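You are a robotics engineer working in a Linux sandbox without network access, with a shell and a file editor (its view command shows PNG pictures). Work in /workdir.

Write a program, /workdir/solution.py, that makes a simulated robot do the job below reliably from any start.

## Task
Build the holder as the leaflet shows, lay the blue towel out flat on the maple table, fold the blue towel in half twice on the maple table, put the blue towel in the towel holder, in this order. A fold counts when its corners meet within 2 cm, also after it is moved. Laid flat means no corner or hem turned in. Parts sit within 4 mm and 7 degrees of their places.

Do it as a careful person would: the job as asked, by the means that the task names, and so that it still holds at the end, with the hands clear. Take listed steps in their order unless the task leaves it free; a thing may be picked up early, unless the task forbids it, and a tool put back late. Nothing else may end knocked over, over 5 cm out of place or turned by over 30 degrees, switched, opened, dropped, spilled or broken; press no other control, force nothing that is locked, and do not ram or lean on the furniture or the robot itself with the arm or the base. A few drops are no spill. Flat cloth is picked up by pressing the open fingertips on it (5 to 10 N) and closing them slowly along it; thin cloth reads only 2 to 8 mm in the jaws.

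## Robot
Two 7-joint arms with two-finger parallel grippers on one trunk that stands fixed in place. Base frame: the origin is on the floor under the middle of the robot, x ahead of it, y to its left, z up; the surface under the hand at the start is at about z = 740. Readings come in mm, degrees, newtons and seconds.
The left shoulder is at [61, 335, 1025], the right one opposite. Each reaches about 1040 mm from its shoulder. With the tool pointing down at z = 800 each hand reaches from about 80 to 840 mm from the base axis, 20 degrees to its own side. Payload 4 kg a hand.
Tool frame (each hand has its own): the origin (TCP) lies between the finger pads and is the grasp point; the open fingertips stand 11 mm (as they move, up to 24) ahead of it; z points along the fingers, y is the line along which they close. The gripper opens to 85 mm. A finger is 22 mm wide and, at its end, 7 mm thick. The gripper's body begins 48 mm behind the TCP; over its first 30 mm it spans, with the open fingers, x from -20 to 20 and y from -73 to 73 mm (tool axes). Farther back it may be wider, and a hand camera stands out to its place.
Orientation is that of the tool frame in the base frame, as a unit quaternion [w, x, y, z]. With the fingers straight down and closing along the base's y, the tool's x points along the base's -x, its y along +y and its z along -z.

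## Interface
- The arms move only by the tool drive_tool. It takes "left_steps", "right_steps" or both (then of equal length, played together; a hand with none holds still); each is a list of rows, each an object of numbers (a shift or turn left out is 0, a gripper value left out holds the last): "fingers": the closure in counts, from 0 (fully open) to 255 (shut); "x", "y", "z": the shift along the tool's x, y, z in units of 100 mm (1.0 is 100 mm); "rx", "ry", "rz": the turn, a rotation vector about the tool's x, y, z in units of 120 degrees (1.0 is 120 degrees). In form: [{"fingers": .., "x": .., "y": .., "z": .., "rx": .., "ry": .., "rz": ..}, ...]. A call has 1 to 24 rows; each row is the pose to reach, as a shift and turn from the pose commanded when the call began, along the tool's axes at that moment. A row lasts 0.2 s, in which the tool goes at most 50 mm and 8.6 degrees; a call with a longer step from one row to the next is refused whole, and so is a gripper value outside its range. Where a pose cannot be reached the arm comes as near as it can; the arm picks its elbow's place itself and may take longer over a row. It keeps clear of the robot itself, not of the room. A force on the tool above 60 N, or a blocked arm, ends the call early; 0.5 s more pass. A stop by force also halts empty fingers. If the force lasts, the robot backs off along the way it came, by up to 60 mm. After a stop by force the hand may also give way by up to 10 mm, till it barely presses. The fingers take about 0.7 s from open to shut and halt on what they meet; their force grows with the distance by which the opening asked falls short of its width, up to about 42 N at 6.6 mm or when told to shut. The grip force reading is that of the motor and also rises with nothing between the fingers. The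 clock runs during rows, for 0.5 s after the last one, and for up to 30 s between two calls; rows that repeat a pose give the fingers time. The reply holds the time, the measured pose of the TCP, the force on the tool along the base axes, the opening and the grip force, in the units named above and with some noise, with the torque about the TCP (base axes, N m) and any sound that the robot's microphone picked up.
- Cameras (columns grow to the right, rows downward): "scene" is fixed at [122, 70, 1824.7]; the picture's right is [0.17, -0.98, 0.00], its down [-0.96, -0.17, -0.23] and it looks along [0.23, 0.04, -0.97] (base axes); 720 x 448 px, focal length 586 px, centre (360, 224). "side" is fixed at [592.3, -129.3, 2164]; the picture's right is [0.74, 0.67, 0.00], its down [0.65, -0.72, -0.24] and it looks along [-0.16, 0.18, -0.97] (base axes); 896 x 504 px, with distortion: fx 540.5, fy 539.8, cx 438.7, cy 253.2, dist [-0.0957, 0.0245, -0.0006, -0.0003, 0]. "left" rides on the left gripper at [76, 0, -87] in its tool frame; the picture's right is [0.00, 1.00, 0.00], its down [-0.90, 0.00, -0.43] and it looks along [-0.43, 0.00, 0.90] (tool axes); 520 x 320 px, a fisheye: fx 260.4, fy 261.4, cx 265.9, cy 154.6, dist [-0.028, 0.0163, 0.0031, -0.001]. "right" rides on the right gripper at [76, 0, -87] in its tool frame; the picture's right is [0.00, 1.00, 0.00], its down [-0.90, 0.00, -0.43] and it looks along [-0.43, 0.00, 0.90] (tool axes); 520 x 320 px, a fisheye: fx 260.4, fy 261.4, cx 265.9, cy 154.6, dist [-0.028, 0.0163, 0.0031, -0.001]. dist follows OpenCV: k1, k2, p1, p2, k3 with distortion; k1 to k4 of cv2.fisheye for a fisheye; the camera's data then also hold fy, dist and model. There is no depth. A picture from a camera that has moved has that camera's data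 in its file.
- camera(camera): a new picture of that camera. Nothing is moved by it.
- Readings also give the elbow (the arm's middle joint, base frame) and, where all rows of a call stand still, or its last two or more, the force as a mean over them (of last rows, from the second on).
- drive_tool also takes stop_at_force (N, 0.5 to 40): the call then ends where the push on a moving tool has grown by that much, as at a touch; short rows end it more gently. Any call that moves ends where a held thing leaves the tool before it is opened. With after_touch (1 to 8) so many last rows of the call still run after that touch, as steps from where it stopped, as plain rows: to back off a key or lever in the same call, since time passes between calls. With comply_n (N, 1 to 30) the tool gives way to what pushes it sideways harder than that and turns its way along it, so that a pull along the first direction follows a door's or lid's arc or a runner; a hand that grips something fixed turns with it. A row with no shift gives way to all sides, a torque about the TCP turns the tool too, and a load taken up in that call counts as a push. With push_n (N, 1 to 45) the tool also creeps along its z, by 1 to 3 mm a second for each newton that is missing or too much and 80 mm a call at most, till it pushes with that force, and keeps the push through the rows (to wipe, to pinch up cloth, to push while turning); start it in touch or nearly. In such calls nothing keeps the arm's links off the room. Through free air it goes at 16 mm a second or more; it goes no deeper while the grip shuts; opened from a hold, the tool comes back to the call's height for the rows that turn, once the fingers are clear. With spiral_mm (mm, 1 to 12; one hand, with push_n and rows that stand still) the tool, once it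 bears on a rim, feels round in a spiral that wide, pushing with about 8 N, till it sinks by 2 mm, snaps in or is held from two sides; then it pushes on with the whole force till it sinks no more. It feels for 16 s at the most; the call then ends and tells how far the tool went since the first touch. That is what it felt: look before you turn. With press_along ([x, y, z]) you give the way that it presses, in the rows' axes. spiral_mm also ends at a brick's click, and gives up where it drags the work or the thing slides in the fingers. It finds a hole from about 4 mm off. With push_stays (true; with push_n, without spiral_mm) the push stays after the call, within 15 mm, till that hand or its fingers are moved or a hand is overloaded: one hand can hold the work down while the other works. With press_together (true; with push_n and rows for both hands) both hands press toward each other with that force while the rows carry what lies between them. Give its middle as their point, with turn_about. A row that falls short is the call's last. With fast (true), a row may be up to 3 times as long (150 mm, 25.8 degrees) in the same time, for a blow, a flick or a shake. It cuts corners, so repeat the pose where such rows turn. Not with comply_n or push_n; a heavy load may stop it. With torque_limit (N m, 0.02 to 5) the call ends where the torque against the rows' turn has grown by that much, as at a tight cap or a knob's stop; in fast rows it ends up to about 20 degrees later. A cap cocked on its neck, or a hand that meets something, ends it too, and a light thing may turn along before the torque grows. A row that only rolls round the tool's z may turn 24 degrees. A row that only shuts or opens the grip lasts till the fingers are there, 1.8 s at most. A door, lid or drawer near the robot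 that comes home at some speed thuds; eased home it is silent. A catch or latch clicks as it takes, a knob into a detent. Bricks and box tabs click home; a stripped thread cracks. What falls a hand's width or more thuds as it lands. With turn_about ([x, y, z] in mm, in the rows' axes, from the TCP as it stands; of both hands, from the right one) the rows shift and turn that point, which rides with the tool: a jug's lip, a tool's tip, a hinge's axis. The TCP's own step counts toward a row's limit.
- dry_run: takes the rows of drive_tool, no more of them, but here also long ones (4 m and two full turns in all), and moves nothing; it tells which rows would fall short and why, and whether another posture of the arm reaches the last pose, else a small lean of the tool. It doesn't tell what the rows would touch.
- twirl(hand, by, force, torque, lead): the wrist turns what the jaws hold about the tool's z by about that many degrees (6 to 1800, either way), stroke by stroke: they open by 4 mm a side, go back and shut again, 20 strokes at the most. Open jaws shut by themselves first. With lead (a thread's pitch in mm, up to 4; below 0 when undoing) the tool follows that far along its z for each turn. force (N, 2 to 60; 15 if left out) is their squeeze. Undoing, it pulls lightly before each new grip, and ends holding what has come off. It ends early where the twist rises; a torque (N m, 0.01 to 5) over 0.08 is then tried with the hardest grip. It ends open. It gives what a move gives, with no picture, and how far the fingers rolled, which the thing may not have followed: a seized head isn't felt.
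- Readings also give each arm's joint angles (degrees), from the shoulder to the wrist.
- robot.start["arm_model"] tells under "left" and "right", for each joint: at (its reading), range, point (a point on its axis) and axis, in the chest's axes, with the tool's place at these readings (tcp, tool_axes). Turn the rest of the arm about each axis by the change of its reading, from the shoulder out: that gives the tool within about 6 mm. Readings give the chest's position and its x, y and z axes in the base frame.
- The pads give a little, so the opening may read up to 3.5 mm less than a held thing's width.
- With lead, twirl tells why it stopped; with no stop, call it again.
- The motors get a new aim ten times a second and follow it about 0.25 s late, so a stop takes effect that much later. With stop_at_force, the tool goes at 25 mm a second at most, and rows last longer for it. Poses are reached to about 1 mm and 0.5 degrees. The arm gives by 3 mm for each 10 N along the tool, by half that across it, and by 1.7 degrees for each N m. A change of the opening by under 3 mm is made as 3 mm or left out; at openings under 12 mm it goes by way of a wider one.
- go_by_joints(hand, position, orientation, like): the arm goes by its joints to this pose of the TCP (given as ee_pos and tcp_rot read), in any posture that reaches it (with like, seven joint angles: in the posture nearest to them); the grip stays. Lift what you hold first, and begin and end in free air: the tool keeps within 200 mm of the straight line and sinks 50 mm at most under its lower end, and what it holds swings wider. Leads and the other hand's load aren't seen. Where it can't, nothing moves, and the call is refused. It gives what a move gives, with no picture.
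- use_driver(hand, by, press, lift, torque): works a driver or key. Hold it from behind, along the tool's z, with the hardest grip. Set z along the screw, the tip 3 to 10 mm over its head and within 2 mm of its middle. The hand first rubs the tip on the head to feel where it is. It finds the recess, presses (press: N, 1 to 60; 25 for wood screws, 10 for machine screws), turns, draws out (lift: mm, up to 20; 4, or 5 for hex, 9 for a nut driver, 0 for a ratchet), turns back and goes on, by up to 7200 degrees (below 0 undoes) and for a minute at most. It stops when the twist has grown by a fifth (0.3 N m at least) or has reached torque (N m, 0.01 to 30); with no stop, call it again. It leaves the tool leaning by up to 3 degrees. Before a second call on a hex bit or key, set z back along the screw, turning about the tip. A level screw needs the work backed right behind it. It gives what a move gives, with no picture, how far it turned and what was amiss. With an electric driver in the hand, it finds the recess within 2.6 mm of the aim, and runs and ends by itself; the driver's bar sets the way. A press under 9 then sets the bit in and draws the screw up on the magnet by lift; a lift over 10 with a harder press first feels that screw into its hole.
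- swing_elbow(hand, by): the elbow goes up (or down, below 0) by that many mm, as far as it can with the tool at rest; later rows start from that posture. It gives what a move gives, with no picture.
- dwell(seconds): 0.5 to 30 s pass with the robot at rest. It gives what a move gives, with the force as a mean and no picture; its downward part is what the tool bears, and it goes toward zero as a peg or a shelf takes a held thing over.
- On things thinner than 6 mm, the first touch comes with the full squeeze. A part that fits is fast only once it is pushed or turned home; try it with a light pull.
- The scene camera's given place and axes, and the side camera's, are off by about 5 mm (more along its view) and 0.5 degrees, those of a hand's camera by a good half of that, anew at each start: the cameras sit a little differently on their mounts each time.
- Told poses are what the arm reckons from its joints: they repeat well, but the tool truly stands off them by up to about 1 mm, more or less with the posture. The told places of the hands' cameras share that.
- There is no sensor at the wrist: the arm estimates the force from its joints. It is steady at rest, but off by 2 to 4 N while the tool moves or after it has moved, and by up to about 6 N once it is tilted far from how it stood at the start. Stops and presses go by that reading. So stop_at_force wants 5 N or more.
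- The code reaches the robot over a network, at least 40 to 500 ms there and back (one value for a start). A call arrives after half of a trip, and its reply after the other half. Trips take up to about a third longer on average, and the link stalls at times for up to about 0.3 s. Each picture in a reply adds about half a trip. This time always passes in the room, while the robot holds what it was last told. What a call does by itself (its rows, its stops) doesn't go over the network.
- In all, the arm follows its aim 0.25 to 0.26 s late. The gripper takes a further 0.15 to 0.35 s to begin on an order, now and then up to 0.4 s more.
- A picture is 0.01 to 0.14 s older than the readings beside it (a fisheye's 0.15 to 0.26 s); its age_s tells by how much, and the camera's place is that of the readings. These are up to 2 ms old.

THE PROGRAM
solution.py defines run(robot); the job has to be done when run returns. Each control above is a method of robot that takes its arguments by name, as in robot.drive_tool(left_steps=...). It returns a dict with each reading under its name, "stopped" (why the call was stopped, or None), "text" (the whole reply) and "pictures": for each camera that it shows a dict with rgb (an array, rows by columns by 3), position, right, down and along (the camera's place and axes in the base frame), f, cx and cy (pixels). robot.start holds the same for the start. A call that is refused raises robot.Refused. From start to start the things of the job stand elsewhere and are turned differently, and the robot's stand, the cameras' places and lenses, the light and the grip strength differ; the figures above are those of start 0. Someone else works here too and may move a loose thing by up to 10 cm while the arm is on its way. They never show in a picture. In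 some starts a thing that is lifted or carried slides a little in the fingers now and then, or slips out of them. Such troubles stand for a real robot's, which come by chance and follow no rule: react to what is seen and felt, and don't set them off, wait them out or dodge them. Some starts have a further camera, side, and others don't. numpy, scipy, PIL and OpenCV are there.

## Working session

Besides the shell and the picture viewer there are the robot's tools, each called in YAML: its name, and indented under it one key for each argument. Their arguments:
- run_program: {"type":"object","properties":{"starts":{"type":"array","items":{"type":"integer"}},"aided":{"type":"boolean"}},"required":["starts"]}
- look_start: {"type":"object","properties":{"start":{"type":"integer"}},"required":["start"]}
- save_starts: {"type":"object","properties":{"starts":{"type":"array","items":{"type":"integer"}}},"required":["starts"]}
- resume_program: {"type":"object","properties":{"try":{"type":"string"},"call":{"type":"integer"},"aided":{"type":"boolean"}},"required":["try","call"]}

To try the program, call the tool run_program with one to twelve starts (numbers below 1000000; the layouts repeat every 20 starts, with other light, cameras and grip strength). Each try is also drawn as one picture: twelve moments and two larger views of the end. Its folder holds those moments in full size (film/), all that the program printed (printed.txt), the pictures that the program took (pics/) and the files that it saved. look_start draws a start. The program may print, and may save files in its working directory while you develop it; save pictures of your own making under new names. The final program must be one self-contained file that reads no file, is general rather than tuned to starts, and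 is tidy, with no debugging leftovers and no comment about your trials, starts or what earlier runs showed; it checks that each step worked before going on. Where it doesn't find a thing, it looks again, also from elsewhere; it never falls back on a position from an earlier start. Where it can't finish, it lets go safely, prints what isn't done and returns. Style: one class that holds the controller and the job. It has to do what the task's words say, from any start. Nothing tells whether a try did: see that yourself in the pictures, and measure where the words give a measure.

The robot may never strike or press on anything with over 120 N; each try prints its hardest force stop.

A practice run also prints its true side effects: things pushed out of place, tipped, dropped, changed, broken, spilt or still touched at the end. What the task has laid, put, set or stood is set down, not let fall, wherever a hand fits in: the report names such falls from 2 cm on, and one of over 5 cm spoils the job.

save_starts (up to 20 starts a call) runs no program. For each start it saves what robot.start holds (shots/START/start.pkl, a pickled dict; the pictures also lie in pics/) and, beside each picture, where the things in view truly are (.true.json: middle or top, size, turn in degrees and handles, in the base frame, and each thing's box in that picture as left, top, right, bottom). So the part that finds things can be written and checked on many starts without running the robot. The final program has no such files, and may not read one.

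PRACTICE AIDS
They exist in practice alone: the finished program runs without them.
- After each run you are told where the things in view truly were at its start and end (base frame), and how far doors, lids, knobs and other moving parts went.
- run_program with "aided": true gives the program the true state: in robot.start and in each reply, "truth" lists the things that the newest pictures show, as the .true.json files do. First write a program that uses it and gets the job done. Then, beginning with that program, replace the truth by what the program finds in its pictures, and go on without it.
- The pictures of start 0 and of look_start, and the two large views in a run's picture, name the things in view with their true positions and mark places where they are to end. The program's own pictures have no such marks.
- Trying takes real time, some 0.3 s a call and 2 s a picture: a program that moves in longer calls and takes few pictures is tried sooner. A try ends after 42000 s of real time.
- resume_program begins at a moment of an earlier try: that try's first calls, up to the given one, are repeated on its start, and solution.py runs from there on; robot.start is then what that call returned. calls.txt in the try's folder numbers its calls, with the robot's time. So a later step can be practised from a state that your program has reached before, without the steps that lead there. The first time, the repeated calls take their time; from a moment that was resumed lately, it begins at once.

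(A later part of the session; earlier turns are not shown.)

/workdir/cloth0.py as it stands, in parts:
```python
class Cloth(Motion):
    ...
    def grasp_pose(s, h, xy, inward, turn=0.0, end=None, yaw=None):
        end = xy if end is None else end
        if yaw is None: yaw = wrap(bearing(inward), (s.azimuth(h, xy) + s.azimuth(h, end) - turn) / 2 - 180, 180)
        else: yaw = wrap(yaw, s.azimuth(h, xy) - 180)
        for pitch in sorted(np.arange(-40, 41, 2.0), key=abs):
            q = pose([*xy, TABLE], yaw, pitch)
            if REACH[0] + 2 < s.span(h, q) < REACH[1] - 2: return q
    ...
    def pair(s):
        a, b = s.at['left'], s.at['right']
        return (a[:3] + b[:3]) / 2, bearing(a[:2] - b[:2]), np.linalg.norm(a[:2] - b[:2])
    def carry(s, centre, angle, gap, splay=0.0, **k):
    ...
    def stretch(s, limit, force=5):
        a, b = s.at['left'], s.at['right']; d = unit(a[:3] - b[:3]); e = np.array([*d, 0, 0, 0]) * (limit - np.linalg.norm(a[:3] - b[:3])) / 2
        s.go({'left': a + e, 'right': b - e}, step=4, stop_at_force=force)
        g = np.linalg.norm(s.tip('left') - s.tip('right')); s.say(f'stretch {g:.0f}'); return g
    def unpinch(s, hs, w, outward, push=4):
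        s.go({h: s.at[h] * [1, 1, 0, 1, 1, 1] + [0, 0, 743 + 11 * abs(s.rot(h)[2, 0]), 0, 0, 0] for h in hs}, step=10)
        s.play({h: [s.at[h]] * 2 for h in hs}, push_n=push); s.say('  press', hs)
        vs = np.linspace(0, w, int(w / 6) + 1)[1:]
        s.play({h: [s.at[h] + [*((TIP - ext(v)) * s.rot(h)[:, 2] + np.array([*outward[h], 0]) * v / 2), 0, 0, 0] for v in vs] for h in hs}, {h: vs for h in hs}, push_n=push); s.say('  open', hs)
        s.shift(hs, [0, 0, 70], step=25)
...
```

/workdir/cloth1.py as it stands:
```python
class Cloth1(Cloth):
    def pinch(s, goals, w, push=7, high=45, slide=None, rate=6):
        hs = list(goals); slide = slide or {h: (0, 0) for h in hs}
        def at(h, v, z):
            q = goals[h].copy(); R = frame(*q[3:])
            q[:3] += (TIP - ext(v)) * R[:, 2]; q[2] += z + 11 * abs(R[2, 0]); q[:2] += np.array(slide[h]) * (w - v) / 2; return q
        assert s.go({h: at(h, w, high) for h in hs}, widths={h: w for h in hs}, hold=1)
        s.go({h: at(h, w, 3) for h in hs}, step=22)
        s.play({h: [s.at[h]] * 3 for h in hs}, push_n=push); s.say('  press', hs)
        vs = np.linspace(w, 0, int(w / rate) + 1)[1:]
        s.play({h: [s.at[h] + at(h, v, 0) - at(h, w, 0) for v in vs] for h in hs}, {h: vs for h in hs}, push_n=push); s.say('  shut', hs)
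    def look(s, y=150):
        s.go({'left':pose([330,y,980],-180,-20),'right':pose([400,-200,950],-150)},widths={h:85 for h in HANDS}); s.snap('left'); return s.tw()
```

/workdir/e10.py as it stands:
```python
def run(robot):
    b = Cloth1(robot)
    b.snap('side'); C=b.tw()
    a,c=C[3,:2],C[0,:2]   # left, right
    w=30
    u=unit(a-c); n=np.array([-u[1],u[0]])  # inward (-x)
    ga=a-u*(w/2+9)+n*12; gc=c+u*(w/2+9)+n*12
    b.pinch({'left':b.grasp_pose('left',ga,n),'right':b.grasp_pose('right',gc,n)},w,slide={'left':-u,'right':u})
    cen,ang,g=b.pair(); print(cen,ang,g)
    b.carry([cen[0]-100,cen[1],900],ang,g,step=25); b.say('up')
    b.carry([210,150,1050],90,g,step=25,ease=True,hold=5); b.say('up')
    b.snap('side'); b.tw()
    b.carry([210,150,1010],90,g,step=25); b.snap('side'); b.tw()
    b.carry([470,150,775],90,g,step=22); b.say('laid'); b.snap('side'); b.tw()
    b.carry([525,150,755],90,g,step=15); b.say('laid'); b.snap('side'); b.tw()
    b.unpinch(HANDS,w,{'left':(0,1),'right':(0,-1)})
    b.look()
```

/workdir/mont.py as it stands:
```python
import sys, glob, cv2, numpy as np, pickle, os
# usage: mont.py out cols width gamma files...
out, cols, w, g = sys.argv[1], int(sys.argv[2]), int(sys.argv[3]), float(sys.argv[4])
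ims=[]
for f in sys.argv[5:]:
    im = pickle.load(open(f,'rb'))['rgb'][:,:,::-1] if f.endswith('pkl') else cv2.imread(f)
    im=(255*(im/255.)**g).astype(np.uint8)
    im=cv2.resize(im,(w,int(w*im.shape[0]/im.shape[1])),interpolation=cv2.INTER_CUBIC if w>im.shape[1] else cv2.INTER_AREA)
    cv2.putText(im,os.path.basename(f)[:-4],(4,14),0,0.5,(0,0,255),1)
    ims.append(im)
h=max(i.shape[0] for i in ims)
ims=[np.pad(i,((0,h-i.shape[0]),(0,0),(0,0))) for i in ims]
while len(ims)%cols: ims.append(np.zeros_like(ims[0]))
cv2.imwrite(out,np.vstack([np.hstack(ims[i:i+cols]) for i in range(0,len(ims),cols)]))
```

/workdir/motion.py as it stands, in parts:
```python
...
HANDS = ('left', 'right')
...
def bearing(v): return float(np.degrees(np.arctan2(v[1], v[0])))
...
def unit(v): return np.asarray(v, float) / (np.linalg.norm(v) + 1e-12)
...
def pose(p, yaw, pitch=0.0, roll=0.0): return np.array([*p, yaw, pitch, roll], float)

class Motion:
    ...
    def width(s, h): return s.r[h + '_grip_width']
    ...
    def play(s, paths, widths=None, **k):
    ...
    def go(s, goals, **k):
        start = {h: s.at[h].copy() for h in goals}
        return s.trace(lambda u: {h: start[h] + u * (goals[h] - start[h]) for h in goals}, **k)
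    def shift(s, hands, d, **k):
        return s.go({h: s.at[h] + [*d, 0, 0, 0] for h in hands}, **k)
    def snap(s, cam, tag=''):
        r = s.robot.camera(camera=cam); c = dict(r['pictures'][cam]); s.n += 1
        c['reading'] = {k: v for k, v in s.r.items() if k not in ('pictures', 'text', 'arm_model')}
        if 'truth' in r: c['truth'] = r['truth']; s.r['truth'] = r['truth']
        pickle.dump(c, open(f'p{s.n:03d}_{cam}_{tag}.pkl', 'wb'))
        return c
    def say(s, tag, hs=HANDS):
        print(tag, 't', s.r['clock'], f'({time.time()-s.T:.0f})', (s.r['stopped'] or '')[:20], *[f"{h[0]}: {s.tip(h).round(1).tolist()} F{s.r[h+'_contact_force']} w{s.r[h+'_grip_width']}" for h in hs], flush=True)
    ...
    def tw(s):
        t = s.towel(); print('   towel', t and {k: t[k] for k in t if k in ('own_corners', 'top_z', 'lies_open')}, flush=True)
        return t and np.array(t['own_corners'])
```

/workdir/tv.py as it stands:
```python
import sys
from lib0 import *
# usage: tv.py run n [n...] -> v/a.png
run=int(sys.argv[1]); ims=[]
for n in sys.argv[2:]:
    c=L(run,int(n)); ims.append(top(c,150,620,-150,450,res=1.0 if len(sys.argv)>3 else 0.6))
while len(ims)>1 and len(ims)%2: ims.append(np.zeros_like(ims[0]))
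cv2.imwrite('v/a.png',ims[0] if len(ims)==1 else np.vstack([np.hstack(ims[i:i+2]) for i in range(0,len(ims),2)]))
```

```bash
cd /workdir; cat runs/014*/printed.txt; python tv.py 14 3 4 5 6
```

```text
   towel {'top_z': 767.0, 'own_corners': [[529.0, -37.0, 741.0], [358.0, -4.0, 741.0], [325.0, 343.0, 741.0], [548.0, 342.0, 741.0]], 'lies_open': 0.78}
  press t 53.3 (11)  l: [535.4, 317.2, 741.1] F[-1.6, -2.2, 8.3] w30.0 r: [519.6, -12.6, 741.1] F[-0.3, -1.1, 7.0] w30.0
  shut t 55.0 (18)  l: [536.1, 304.2, 741.9] F[0.8, -0.3, 7.5] w1.5 r: [521.6, 1.5, 741.3] F[0.7, -1.3, 6.8] w0.0
[528.89718255 152.84549662 739.50033577] 87.25726410484648 303.0537681070769
up t 57.3 (25)  l: [433.6, 303.5, 898.8] F[-0.3, -0.1, -0.1] w0.0 r: [419.9, 2.4, 897.2] F[1.9, -0.8, 0.4] w0.0
up t 61.6 (32)  l: [211.1, 301.5, 1049.5] F[0.5, 1.4, -1.8] w0.0 r: [209.4, -0.6, 1049.3] F[1.1, 0.0, -0.1] w0.0
   towel {'top_z': 764.0, 'own_corners': [[527.0, -34.0, 741.0], [360.0, -3.0, 741.0], [326.0, 341.0, 743.0], [552.0, 336.0, 744.0]], 'lies_open': 0.78}
   towel {'top_z': 764.0, 'own_corners': [[527.0, -34.0, 741.0], [360.0, -3.0, 741.0], [326.0, 341.0, 743.0], [552.0, 336.0, 744.0]], 'lies_open': 0.78}
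laid t 67.2 (46)  l: [471.7, 300.9, 774.2] F[-0.2, 0.6, -0.7] w0.0 r: [470.9, -1.4, 775.0] F[0.6, 0.3, 0.5] w0.0
   towel {'top_z': 764.0, 'own_corners': [[527.0, -34.0, 741.0], [360.0, -3.0, 741.0], [326.0, 341.0, 743.0], [552.0, 336.0, 744.0]], 'lies_open': 0.78}
laid t 68.9 (52)  l: [524.4, 301.0, 755.7] F[-0.3, 0.5, -1.7] w0.0 r: [526.0, -1.9, 755.7] F[0.4, -0.1, 1.2] w0.0
   towel {'top_z': 764.0, 'own_corners': [[527.0, -34.0, 741.0], [360.0, -3.0, 741.0], [326.0, 341.0, 743.0], [552.0, 336.0, 744.0]], 'lies_open': 0.78}
  press t 71.3 (63)  l: [524.8, 301.1, 741.5] F[0.2, -0.2, 2.9] w0.0 r: [525.6, -1.2, 741.8] F[0.0, 0.2, 0.7] w0.0
  open t 73.0 (72)  l: [524.7, 315.5, 741.4] F[0.3, -4.3, 3.6] w30.0 r: [525.7, -17.2, 741.5] F[0.1, -0.1, 0.5] w30.3
   towel {'top_z': 765.0, 'own_corners': [[527.0, -41.0, 741.0], [360.0, -4.0, 741.0], [326.0, 341.0, 741.0], [551.0, 353.0, 743.0]], 'lies_open': 0.8}
```

View /workdir/v/a.png

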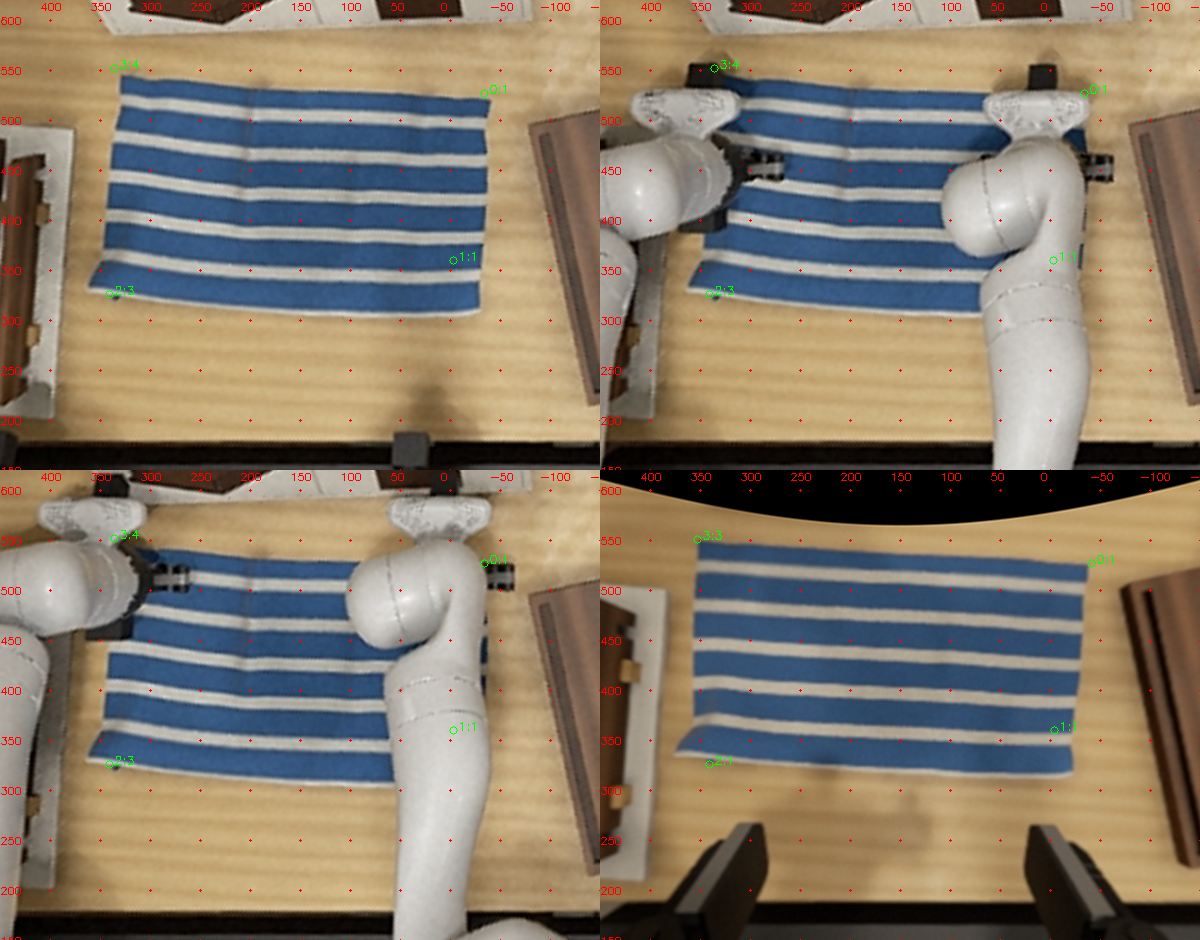

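```bash
cd /workdir; sed -i 's/w=30/w=48/' e10.py; python - <<'EOF'
s=open('/workdir/e10.py').read()
s=s.replace("b.carry([cen[0]-100,cen[1],900],ang,g,step=25); b.say('up')","b.carry([cen[0]-100,cen[1],900],ang,g,step=25); b.say('up')\n    assert min(b.width(h) for h in HANDS)>1")
open('/workdir/e10.py','w').write(s)
EOF
cat motion.py cloth0.py cloth1.py e10.py > solution.py
```

```text
(no output)
```

resume_program:
  try: "012_start0"
  call: 25
  aided: true

```text
start 0: the program ran to its end; ended at 79 s after 20 calls; force stops 0; side effects: none; picture: runs/015_start0/film.png
truly, at the start (base frame, mm): towel holder middle [388.0, -211.0, 749.0], turned -78.0 degrees; side slat middle [363.0, 501.0, 782.0], turned -94.0 degrees; side slat middle [360.0, 461.0, 782.0], turned -94.0 degrees; cross slat middle [357.0, 422.0, 786.0], turned -94.0 degrees; blue towel middle [382.0, 136.0, 761.0], its own corners [[458.0, 46.0, 741.0], [402.0, 133.0, 741.0], [352.0, 297.0, 741.0], [470.0, 141.0, 741.0]], 27% lying open; maple table top [585.0, 120.0, 740.0], turned -90.0 degrees; towel holder top [370.0, -214.0, 759.0], turned -78.0 degrees; towel holder leaflet middle [696.0, 138.0, 873.0], turned -88.0 degrees; slat board middle [360.0, 461.0, 754.0], turned -94.0 degrees
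truly, at the end (base frame, mm): towel holder middle [388.0, -211.0, 749.0], turned -78.0 degrees; side slat middle [363.0, 501.0, 782.0], turned -94.0 degrees; side slat middle [360.0, 461.0, 782.0], turned -94.0 degrees; cross slat middle [357.0, 422.0, 786.0], turned -94.0 degrees; blue towel middle [395.0, 153.0, 742.0], its own corners [[535.0, -39.0, 741.0], [313.0, -3.0, 742.0], [267.0, 350.0, 750.0], [536.0, 334.0, 741.0]], 96% lying open; maple table top [585.0, 120.0, 740.0], turned -90.0 degrees; towel holder top [370.0, -214.0, 759.0], turned -78.0 degrees; slat board middle [360.0, 461.0, 754.0], turned -94.0 degrees; towel holder leaflet middle [696.0, 138.0, 873.0], turned -88.0 degrees
   towel {'top_z': 767.0, 'own_corners': [[529.0, -37.0, 741.0], [358.0, -4.0, 741.0], [325.0, 343.0, 741.0], [548.0, 342.0, 741.0]], 'lies_open': 0.78}
  press t 53.3 (13)  l: [535.2, 308.2, 738.8] F[-2.6, -0.6, 9.6] w48.1 r: [519.3, -3.3, 738.7] F[1.4, -0.6, 6.9] w48.5
  shut t 55.6 (26)  l: [534.9, 285.8, 741.8] F[-0.6, 0.9, 8.3] w3.0 r: [521.0, 19.8, 741.5] F[-0.1, -2.8, 6.8] w2.2
[527.9705416  152.82086568 739.55033577] 87.01874224532321 266.313708703605
up t 57.9 (40)  l: [433.1, 285.7, 898.4] F[-0.6, -2.4, -1.1] w3.0 r: [418.8, 20.5, 897.7] F[0.3, -0.1, -0.2] w2.2
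up t 62.1 (66)  l: [210.7, 283.5, 1049.7] F[-1.2, 0.5, -1.0] w3.0 r: [210.1, 17.3, 1049.2] F[0.1, -0.1, 0.0] w2.2
   towel {'top_z': 1065.0, 'own_corners': [[221.0, 14.0, 1032.0], [202.0, -23.0, 838.0], [174.0, 342.0, 840.0], [221.0, 285.0, 1032.0]], 'lies_open': 0.24}
   towel {'top_z': 1025.0, 'own_corners': [[220.0, 14.0, 992.0], [193.0, -24.0, 797.0], [160.0, 342.0, 801.0], [221.0, 284.0, 992.0]], 'lies_open': 0.24}
laid t 67.8 (108)  l: [470.8, 282.1, 773.8] F[-1.7, -0.2, 0.6] w3.0 r: [470.8, 16.6, 774.6] F[0.0, -0.2, 1.6] w2.2
   towel {'top_z': 790.0, 'own_corners': [[482.0, 14.0, 758.0], [286.0, -17.0, 742.0], [261.0, 342.0, 748.0], [481.0, 284.0, 757.0]], 'lies_open': 0.78}
laid t 69.6 (121)  l: [524.2, 283.2, 755.7] F[-1.4, -1.4, -0.9] w3.0 r: [526.6, 16.7, 755.1] F[-0.1, -1.4, -0.8] w2.2
   towel {'top_z': 771.0, 'own_corners': [[537.0, 9.0, 741.0], [313.0, -3.0, 742.0], [269.0, 351.0, 749.0], [534.0, 292.0, 741.0]], 'lies_open': 0.87}
  press t 72.0 (135)  l: [525.2, 282.7, 741.9] F[-2.1, -2.3, 2.9] w3.0 r: [525.1, 16.8, 741.6] F[0.5, -1.1, 2.7] w2.2
  open t 74.3 (145)  l: [524.7, 307.0, 739.1] F[0.0, -2.3, 2.1] w48.8 r: [524.4, -7.1, 738.7] F[-0.1, 0.6, 2.8] w48.5
   towel {'top_z': 755.0, 'own_corners': [[535.0, -39.0, 741.0], [313.0, -3.0, 742.0], [267.0, 350.0, 750.0], [536.0, 334.0, 741.0]], 'lies_open': 0.96}
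```

```bash
cd /workdir; python tv.py 15 3 4 5 6
```

```text
(no output)
```

View /workdir/v/a.png

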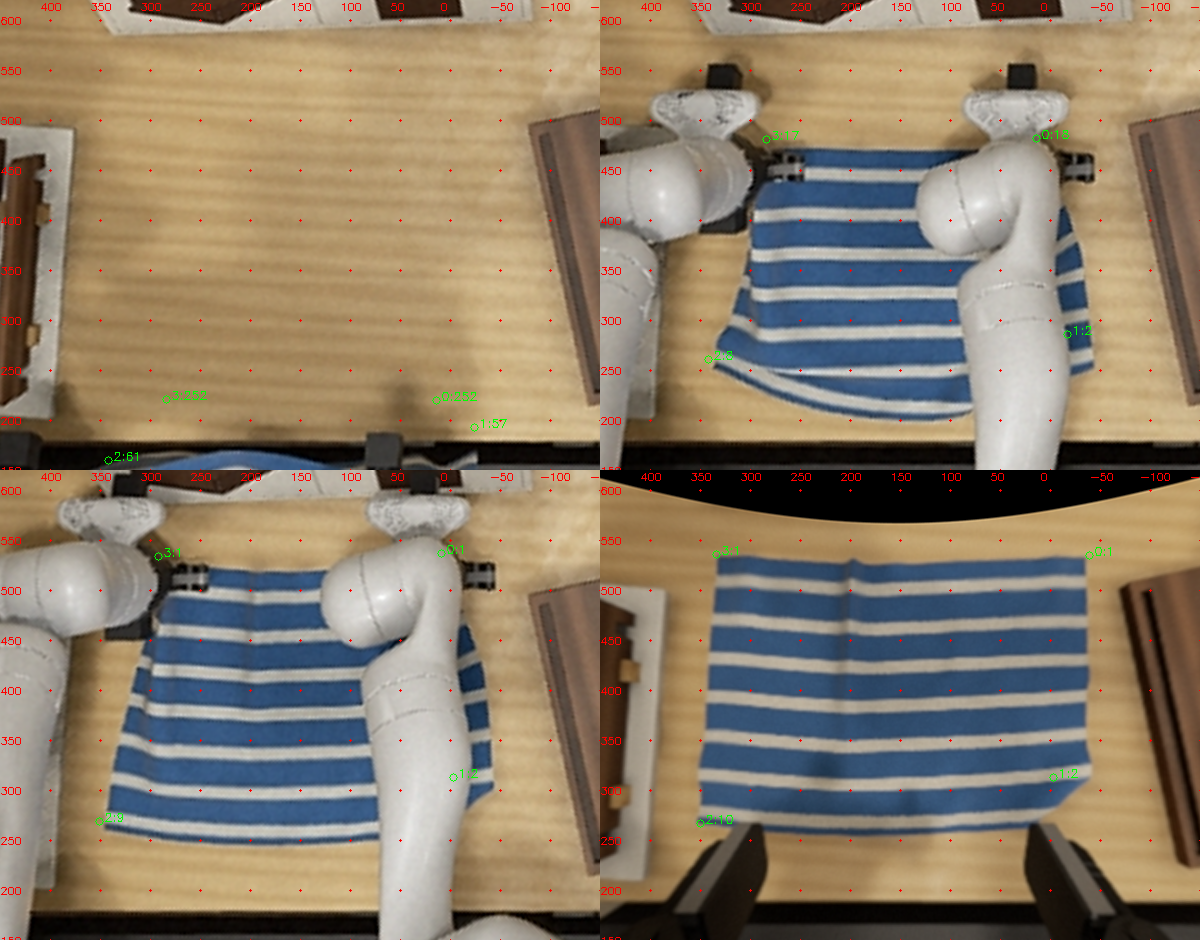

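```bash
cd /workdir; cat runs/015*/calls.txt | tail -22; cat > e11.py <<'EOF'
def run(robot):
    b = Cloth1(robot)
    b.snap('left'); b.snap('right'); b.tw()
    q={h:b.at[h].copy() for h in HANDS}
    b.go({h:q[h]+[190,0,0,0,0,0] for h in HANDS},step=25,ease=True,hold=5); b.snap('left'); b.snap('right'); b.tw()
    b.go({h:q[h]+[190,0,0,0,-60,0] for h in HANDS},step=25,ease=True,hold=5); b.snap('left'); b.snap('side'); b.tw()
    b.go({h:q[h]+[190,0,0,0,0,0] for h in HANDS},step=25,ease=True,hold=5); b.snap('left'); b.snap('right'); b.tw()
EOF
cat motion.py cloth0.py cloth1.py e11.py > solution.py
```

```text
24 47.7 s drive_tool
25 47.9 s camera
26 48.2 s camera
27 51.0 s drive_tool
28 52.0 s drive_tool
29 53.3 s drive_tool
30 55.6 s drive_tool
31 57.9 s drive_tool
32 62.1 s drive_tool
33 62.3 s camera
34 63.7 s drive_tool
35 63.9 s camera
36 67.8 s drive_tool
37 68.0 s camera
38 69.6 s drive_tool
39 69.7 s camera
40 70.9 s drive_tool
41 72.0 s drive_tool
42 74.3 s drive_tool
43 75.6 s drive_tool
44 78.2 s drive_tool
45 78.4 s camera
```

resume_program:
  try: "015_start0"
  call: 32
  aided: true

```text
start 0: the program ran to its end; ended at 76 s after 11 calls; force stops 0; side effects: dish towel is still touched; picture: runs/016_start0/film.png
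truly, at the start (base frame, mm): towel holder middle [388.0, -211.0, 749.0], turned -78.0 degrees; side slat middle [363.0, 501.0, 782.0], turned -94.0 degrees; side slat middle [360.0, 461.0, 782.0], turned -94.0 degrees; cross slat middle [357.0, 422.0, 786.0], turned -94.0 degrees; blue towel middle [382.0, 136.0, 761.0], its own corners [[458.0, 46.0, 741.0], [402.0, 133.0, 741.0], [352.0, 297.0, 741.0], [470.0, 141.0, 741.0]], 27% lying open; maple table top [585.0, 120.0, 740.0], turned -90.0 degrees; towel holder top [370.0, -214.0, 759.0], turned -78.0 degrees; towel holder leaflet middle [696.0, 138.0, 873.0], turned -88.0 degrees; slat board middle [360.0, 461.0, 754.0], turned -94.0 degrees
truly, at the end (base frame, mm): towel holder middle [388.0, -211.0, 749.0], turned -78.0 degrees; side slat middle [363.0, 501.0, 782.0], turned -94.0 degrees; side slat middle [360.0, 461.0, 782.0], turned -94.0 degrees; cross slat middle [357.0, 422.0, 786.0], turned -94.0 degrees; blue towel middle [368.0, 154.0, 944.0], its own corners [[410.0, 15.0, 1032.0], [382.0, -24.0, 836.0], [359.0, 343.0, 841.0], [411.0, 284.0, 1032.0]], 24% lying open; maple table top [585.0, 120.0, 740.0], turned -90.0 degrees; towel holder top [370.0, -214.0, 759.0], turned -78.0 degrees; slat board middle [360.0, 461.0, 754.0], turned -94.0 degrees; towel holder leaflet middle [696.0, 138.0, 873.0], turned -88.0 degrees
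   towel {'top_z': 1065.0, 'own_corners': [[221.0, 14.0, 1032.0], [186.0, -25.0, 836.0], [163.0, 342.0, 840.0], [221.0, 285.0, 1032.0]], 'lies_open': 0.23}
   towel {'top_z': 1065.0, 'own_corners': [[411.0, 15.0, 1033.0], [389.0, -23.0, 838.0], [360.0, 342.0, 840.0], [411.0, 284.0, 1032.0]], 'lies_open': 0.23}
   towel {'top_z': 1066.0, 'own_corners': [[420.0, 14.0, 1051.0], [384.0, -17.0, 801.0], [370.0, 351.0, 816.0], [420.0, 286.0, 1046.0]], 'lies_open': 0.25}
   towel {'top_z': 1065.0, 'own_corners': [[410.0, 15.0, 1032.0], [381.0, -24.0, 836.0], [358.0, 343.0, 841.0], [411.0, 284.0, 1032.0]], 'lies_open': 0.24}
```

```bash
cd /workdir; python mont.py v/a.png 2 700 0.8 runs/016*/p00[123456]*.pkl
```

```text
(no output)
```

View /workdir/v/a.png

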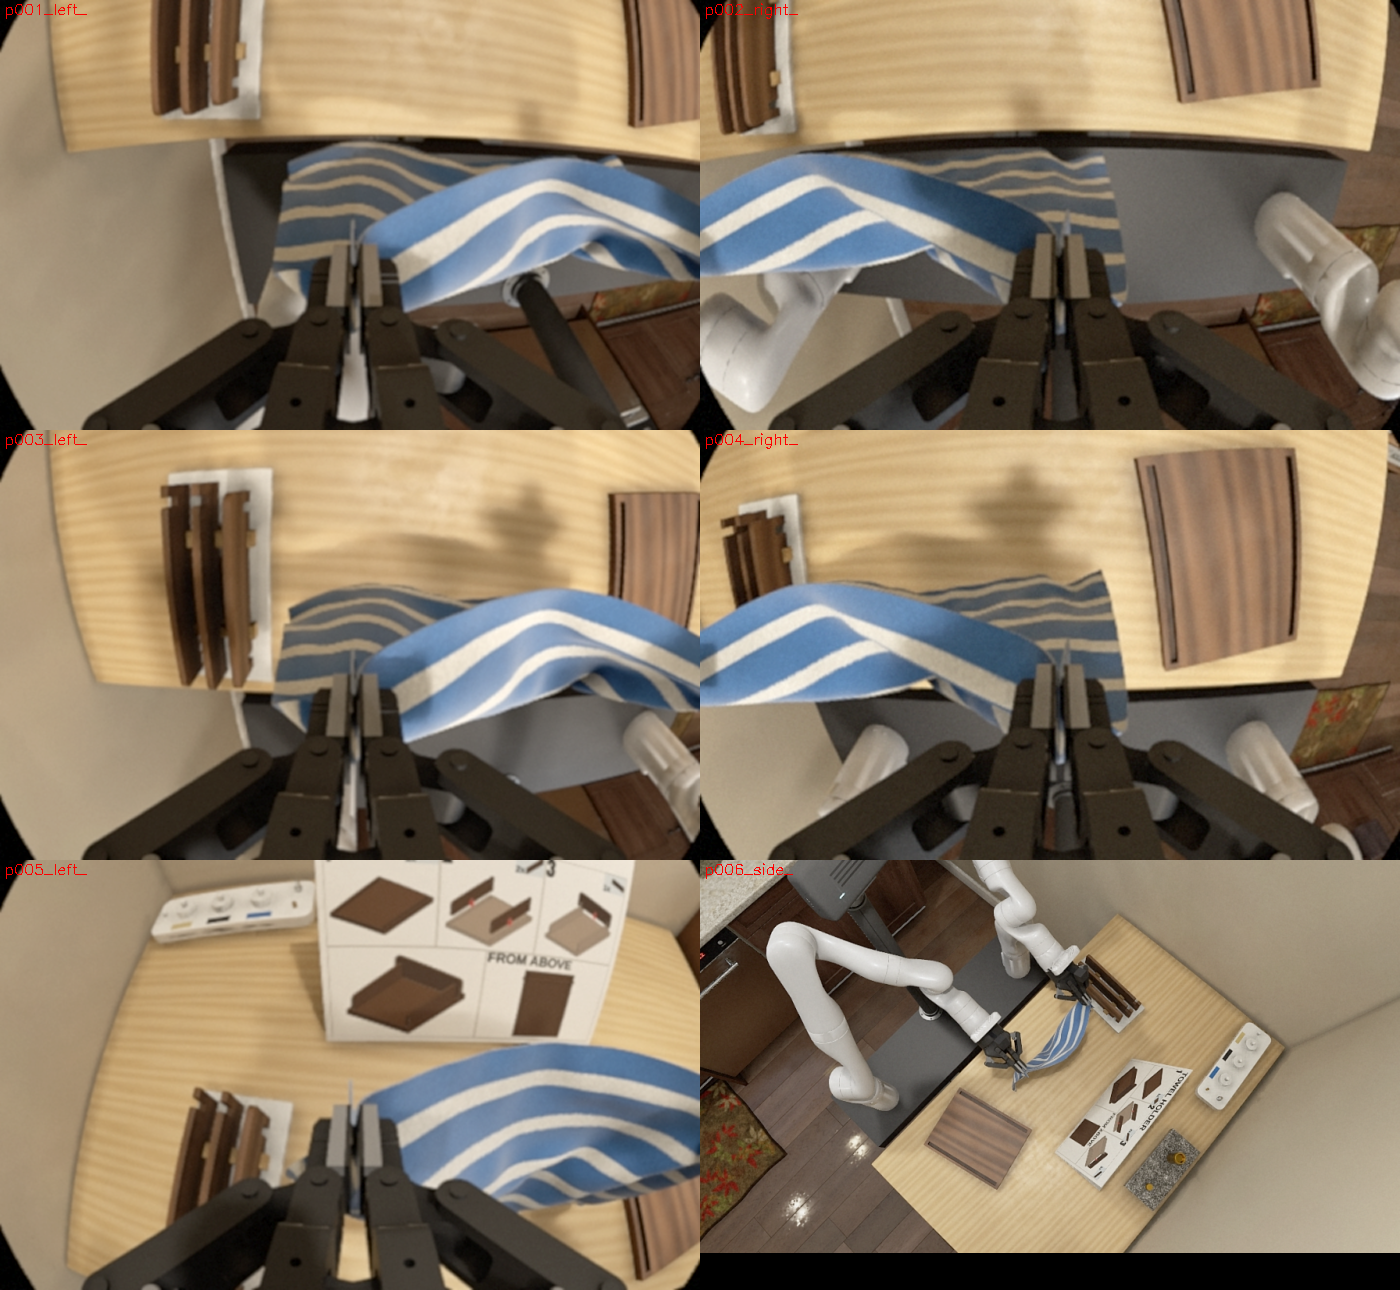

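```bash
cd /workdir; cat > e12.py <<'EOF'
def run(robot):
    b = Cloth1(robot)
    cen,ang,g=b.pair(); w=48
    b.stretch(300,force=5); cen,ang,g=b.pair(); g-=4
    b.carry([225,150,1005],90,g,step=25); b.snap('side'); b.tw()
    b.carry([360,150,950],90,g,step=22); b.snap('side'); b.tw()
    b.carry([545,150,765],90,g,step=22); b.say('laid'); b.snap('side'); b.tw()
    b.carry([555,150,752],90,g,step=15); b.say('laid')
    b.unpinch(HANDS,w+6,{'left':(0,1),'right':(0,-1)})
    b.look()
EOF
cat motion.py cloth0.py cloth1.py e12.py > solution.py
```

```text
(no output)
```

resume_program:
  try: "015_start0"
  call: 32
  aided: true

```text
start 0: the program ran to its end; ended at 81 s after 14 calls; force stops 0; side effects: none; picture: runs/017_start0/film.png
truly, at the start (base frame, mm): towel holder middle [388.0, -211.0, 749.0], turned -78.0 degrees; side slat middle [363.0, 501.0, 782.0], turned -94.0 degrees; side slat middle [360.0, 461.0, 782.0], turned -94.0 degrees; cross slat middle [357.0, 422.0, 786.0], turned -94.0 degrees; blue towel middle [382.0, 136.0, 761.0], its own corners [[458.0, 46.0, 741.0], [402.0, 133.0, 741.0], [352.0, 297.0, 741.0], [470.0, 141.0, 741.0]], 27% lying open; maple table top [585.0, 120.0, 740.0], turned -90.0 degrees; towel holder top [370.0, -214.0, 759.0], turned -78.0 degrees; towel holder leaflet middle [696.0, 138.0, 873.0], turned -88.0 degrees; slat board middle [360.0, 461.0, 754.0], turned -94.0 degrees
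truly, at the end (base frame, mm): towel holder middle [388.0, -211.0, 749.0], turned -78.0 degrees; side slat middle [363.0, 501.0, 782.0], turned -94.0 degrees; side slat middle [360.0, 461.0, 782.0], turned -94.0 degrees; cross slat middle [357.0, 422.0, 786.0], turned -94.0 degrees; blue towel middle [429.0, 150.0, 741.0], its own corners [[565.0, -52.0, 741.0], [296.0, -37.0, 741.0], [301.0, 348.0, 750.0], [569.0, 343.0, 741.0]], 98% lying open; maple table top [585.0, 120.0, 740.0], turned -90.0 degrees; towel holder top [370.0, -214.0, 759.0], turned -78.0 degrees; slat board middle [360.0, 461.0, 754.0], turned -94.0 degrees; towel holder leaflet middle [696.0, 138.0, 873.0], turned -88.0 degrees
stretch 299 t 63.8 (10)  l: [210.6, 300.1, 1049.3] F[0.0, -0.9, -0.6] w3.0 r: [209.9, 0.8, 1049.6] F[0.1, 0.2, -0.3] w2.2
   towel {'top_z': 1020.0, 'own_corners': [[235.0, 0.0, 988.0], [209.0, -29.0, 791.0], [190.0, 347.0, 791.0], [235.0, 300.0, 987.0]], 'lies_open': 0.22}
   towel {'top_z': 965.0, 'own_corners': [[370.0, 1.0, 933.0], [302.0, -26.0, 741.0], [303.0, 352.0, 741.0], [370.0, 299.0, 932.0]], 'lies_open': 0.29}
laid t 70.7 (58)  l: [545.3, 298.2, 764.7] F[-1.9, -1.2, -0.7] w3.0 r: [545.5, 3.2, 765.5] F[0.6, 0.6, 0.0] w2.2
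   towel {'top_z': 781.0, 'own_corners': [[556.0, 1.0, 748.0], [294.0, -36.0, 741.0], [303.0, 351.0, 750.0], [556.0, 300.0, 748.0]], 'lies_open': 0.9}
laid t 72.0 (69)  l: [554.6, 298.4, 752.1] F[-1.8, 0.4, 0.3] w3.0 r: [555.8, 3.3, 752.5] F[0.2, 0.2, 0.1] w2.2
  press t 74.0 (83)  l: [554.9, 298.0, 741.9] F[-0.8, -2.4, 4.5] w3.0 r: [555.1, 2.1, 741.7] F[-0.1, -0.8, 3.0] w2.2
  open t 76.5 (98)  l: [555.3, 324.7, 737.6] F[-0.8, -2.8, 1.9] w54.8 r: [554.7, -23.5, 737.5] F[-1.0, 2.5, 4.0] w54.4
   towel {'top_z': 750.0, 'own_corners': [[565.0, -52.0, 741.0], [296.0, -37.0, 741.0], [301.0, 348.0, 750.0], [569.0, 343.0, 741.0]], 'lies_open': 0.98}
```

```bash
cd /workdir; python tv.py 17 1 2 3 4
```

```text
(no output)
```

View /workdir/v/a.png

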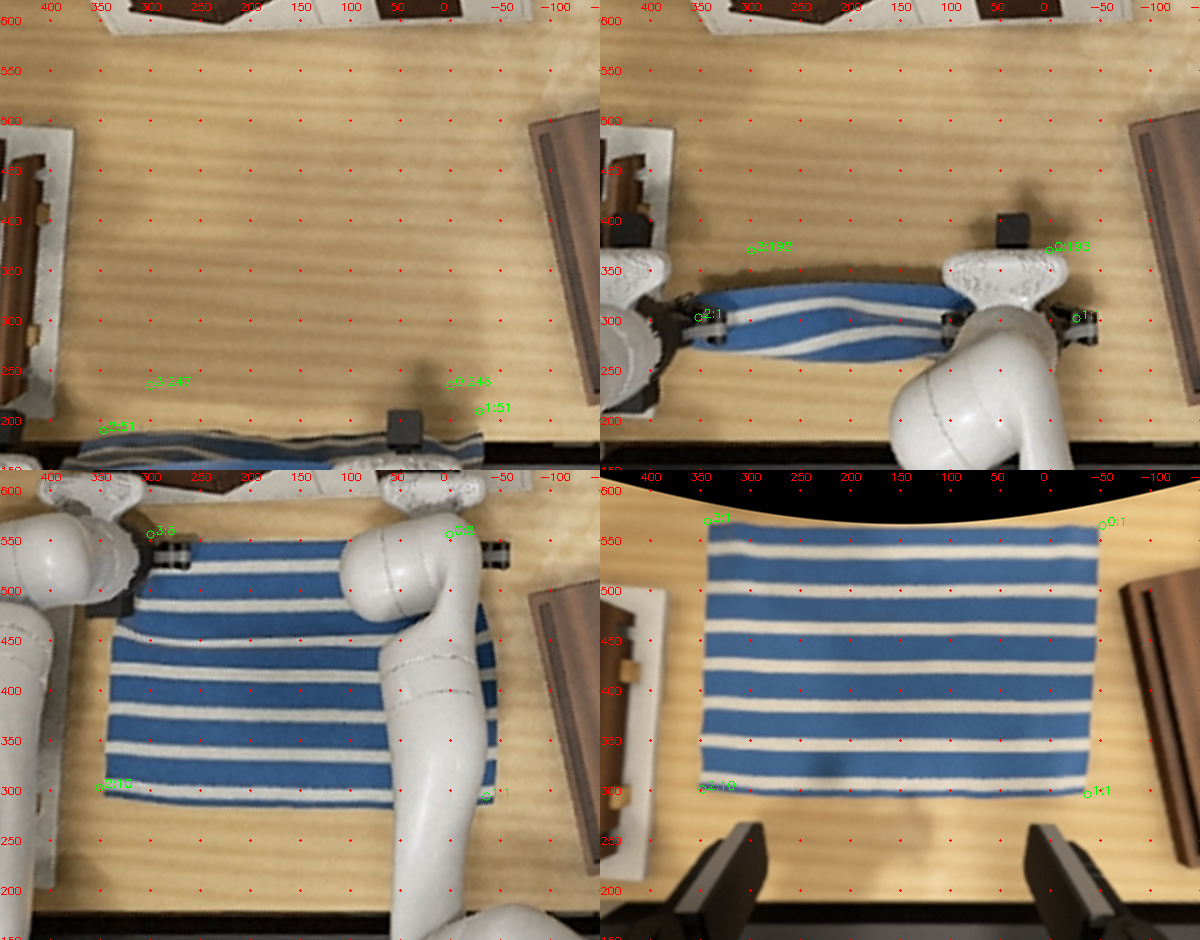

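```bash
cd /workdir; tail -3 runs/017*/calls.txt; cat > e13.py <<'EOF'
def run(robot):
    b = Cloth1(robot)
    b.snap('side'); C=b.tw()[:,:2]
    b.go({'left':pose([300,270,800],-90,0)},widths={'left':85}); b.snap('left')
    b.go({'left':pose([400,300,860],-90,0)})
    a,c=(C[2]+C[3])/2,(C[0]+C[1])/2
    w=48; u=unit(a-c)
    b.pinch({'left':b.grasp_pose('left',a-u*12,-u,yaw=bearing(u)-180),'right':b.grasp_pose('right',c+u*12,u,yaw=bearing(u)-180)},w)
    cen,ang,g=b.pair(); print(cen,ang,g)
    b.carry([cen[0],cen[1],890],ang,g,step=20); b.say('up')
    assert min(b.width(h) for h in HANDS)>1
    b.carry([260,150,890],90,g,step=25,ease=True,hold=3); b.snap('left'); b.tw()
    b.carry([260,150,875],90,g,step=25)
    b.carry([350,150,840],90,g,step=20); b.snap('side'); b.tw()
    b.carry([450,150,750],90,g,step=20); b.say('laid'); b.snap('side'); b.tw()
    b.play({h:[b.at[h]]*2 for h in HANDS},{h:30 for h in HANDS}); b.say('open')
    b.shift(HANDS,[0,0,70],step=20)
    b.look()
EOF
cat motion.py cloth0.py cloth1.py e13.py > solution.py
```

```text
44 77.8 s drive_tool
45 80.6 s drive_tool
46 80.8 s camera
```

resume_program:
  try: "017_start0"
  call: 46
  aided: true

```text
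start 0: the program ran to its end; ended at 112 s after 20 calls; force stops 0; side effects: none; picture: runs/018_start0/film.png
truly, at the start (base frame, mm): towel holder middle [388.0, -211.0, 749.0], turned -78.0 degrees; side slat middle [363.0, 501.0, 782.0], turned -94.0 degrees; side slat middle [360.0, 461.0, 782.0], turned -94.0 degrees; cross slat middle [357.0, 422.0, 786.0], turned -94.0 degrees; blue towel middle [382.0, 136.0, 761.0], its own corners [[458.0, 46.0, 741.0], [402.0, 133.0, 741.0], [352.0, 297.0, 741.0], [470.0, 141.0, 741.0]], 27% lying open; maple table top [585.0, 120.0, 740.0], turned -90.0 degrees; towel holder top [370.0, -214.0, 759.0], turned -78.0 degrees; towel holder leaflet middle [696.0, 138.0, 873.0], turned -88.0 degrees; slat board middle [360.0, 461.0, 754.0], turned -94.0 degrees
truly, at the end (base frame, mm): towel holder middle [388.0, -211.0, 749.0], turned -78.0 degrees; side slat middle [363.0, 501.0, 782.0], turned -94.0 degrees; side slat middle [360.0, 461.0, 782.0], turned -94.0 degrees; cross slat middle [357.0, 422.0, 786.0], turned -94.0 degrees; blue towel middle [393.0, 149.0, 743.0], its own corners [[335.0, -53.0, 741.0], [333.0, -41.0, 742.0], [333.0, 347.0, 751.0], [334.0, 346.0, 741.0]], 51% lying open; maple table top [585.0, 120.0, 740.0], turned -90.0 degrees; towel holder top [370.0, -214.0, 759.0], turned -78.0 degrees; slat board middle [360.0, 461.0, 754.0], turned -94.0 degrees; towel holder leaflet middle [696.0, 138.0, 873.0], turned -88.0 degrees
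   towel {'top_z': 750.0, 'own_corners': [[565.0, -52.0, 741.0], [296.0, -37.0, 741.0], [301.0, 348.0, 750.0], [569.0, 343.0, 741.0]], 'lies_open': 0.98}
  press t 91.0 (22)  l: [434.5, 334.3, 739.0] F[-0.8, -0.6, 7.8] w48.5 r: [431.0, -32.5, 738.7] F[0.1, -1.4, 7.3] w48.1
  shut t 94.1 (37)  l: [435.0, 334.0, 742.1] F[-2.1, -0.4, 8.7] w2.2 r: [430.2, -31.2, 741.4] F[-1.8, 0.1, 7.6] w2.2
[432.58326764 151.40101406 739.65007195] 89.24151495081624 365.16565545235284
up t 96.5 (55)  l: [435.3, 333.8, 888.3] F[0.0, -0.1, -1.0] w2.2 r: [430.1, -32.7, 888.8] F[0.1, 0.7, -0.7] w2.2
   towel {'top_z': 907.0, 'own_corners': [[273.0, -51.0, 769.0], [260.0, -38.0, 773.0], [241.0, 345.0, 776.0], [259.0, 341.0, 767.0]], 'lies_open': 0.14}
   towel {'top_z': 856.0, 'own_corners': [[303.0, -52.0, 741.0], [299.0, -41.0, 741.0], [292.0, 347.0, 743.0], [300.0, 346.0, 741.0]], 'lies_open': 0.28}
laid t 105.0 (114)  l: [449.7, 333.1, 749.3] F[-2.7, 0.8, 1.3] w2.2 r: [450.1, -32.4, 750.0] F[0.3, 0.9, 0.7] w2.2
   towel {'top_z': 766.0, 'own_corners': [[335.0, -53.0, 741.0], [333.0, -41.0, 742.0], [333.0, 347.0, 751.0], [335.0, 346.0, 741.0]], 'lies_open': 0.49}
open t 106.8 (126)  l: [449.5, 332.9, 750.1] F[-2.3, 0.9, 0.3] w30.3 r: [450.3, -32.9, 749.5] F[0.5, 1.0, -0.1] w30.3
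   towel {'top_z': 758.0, 'own_corners': [[335.0, -53.0, 741.0], [333.0, -41.0, 742.0], [333.0, 347.0, 751.0], [334.0, 346.0, 741.0]], 'lies_open': 0.51}
```

```bash
cd /workdir; python tv.py 18 5 6; python mont.py v/b.png 2 600 0.8 runs/018*/p00[23]*.pkl; python -c "
import cv2,numpy as np
a=cv2.imread('v/a.png');b=cv2.imread('v/b.png');cv2.imwrite('v/a.png',np.vstack([b,a]))"
```

```text
(no output)
```

View /workdir/v/a.png

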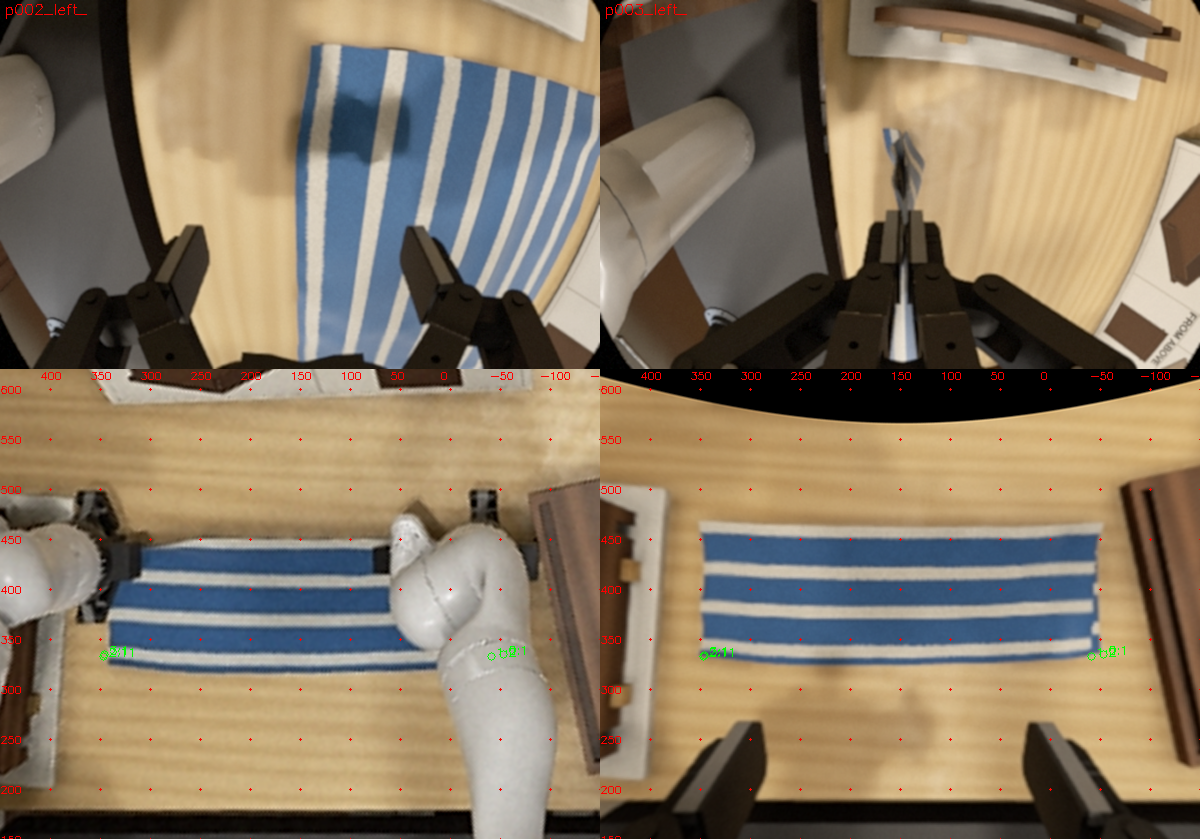

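```bash
cd /workdir; tail -3 runs/018*/calls.txt; cat > e14.py <<'EOF'
def run(robot):
    b = Cloth1(robot); h='right'
    b.snap('side'); C=b.tw()[:,:2]
    b.go({'left':pose([380,420,860],-270,0)})
    w=48
    b.pinch({h:pose([400,150,740],-180)},w)
    b.shift([h],[0,0,60],step=15); b.say('up'); b.snap('left'); b.tw()
    assert b.width(h)>1
    b.shift([h],[0,0,150],step=20,hold=3); b.say('up'); b.snap('left'); b.tw()
    b.go({h:pose([400,-10,950],-180)},step=25,ease=True,hold=2)
    b.go({h:pose([400,-10,930],-180)})
    b.go({h:pose([400,80,895],-180)},step=20); b.snap('left'); b.tw()
    b.go({h:pose([400,235,752],-180)},step=20); b.say('laid'); b.snap('left'); b.tw()
    b.play({h:[b.at[h]]*2},{h:30}); b.say('open')
    b.shift([h],[0,0,70],step=20)
    b.go({h:pose([330,150,950],-180,-20)},widths={h:85}); b.snap('right'); b.tw()
EOF
cat motion.py cloth0.py cloth1.py e14.py > solution.py
```

```text
64 108.2 s drive_tool
65 111.5 s drive_tool
66 111.7 s camera
```

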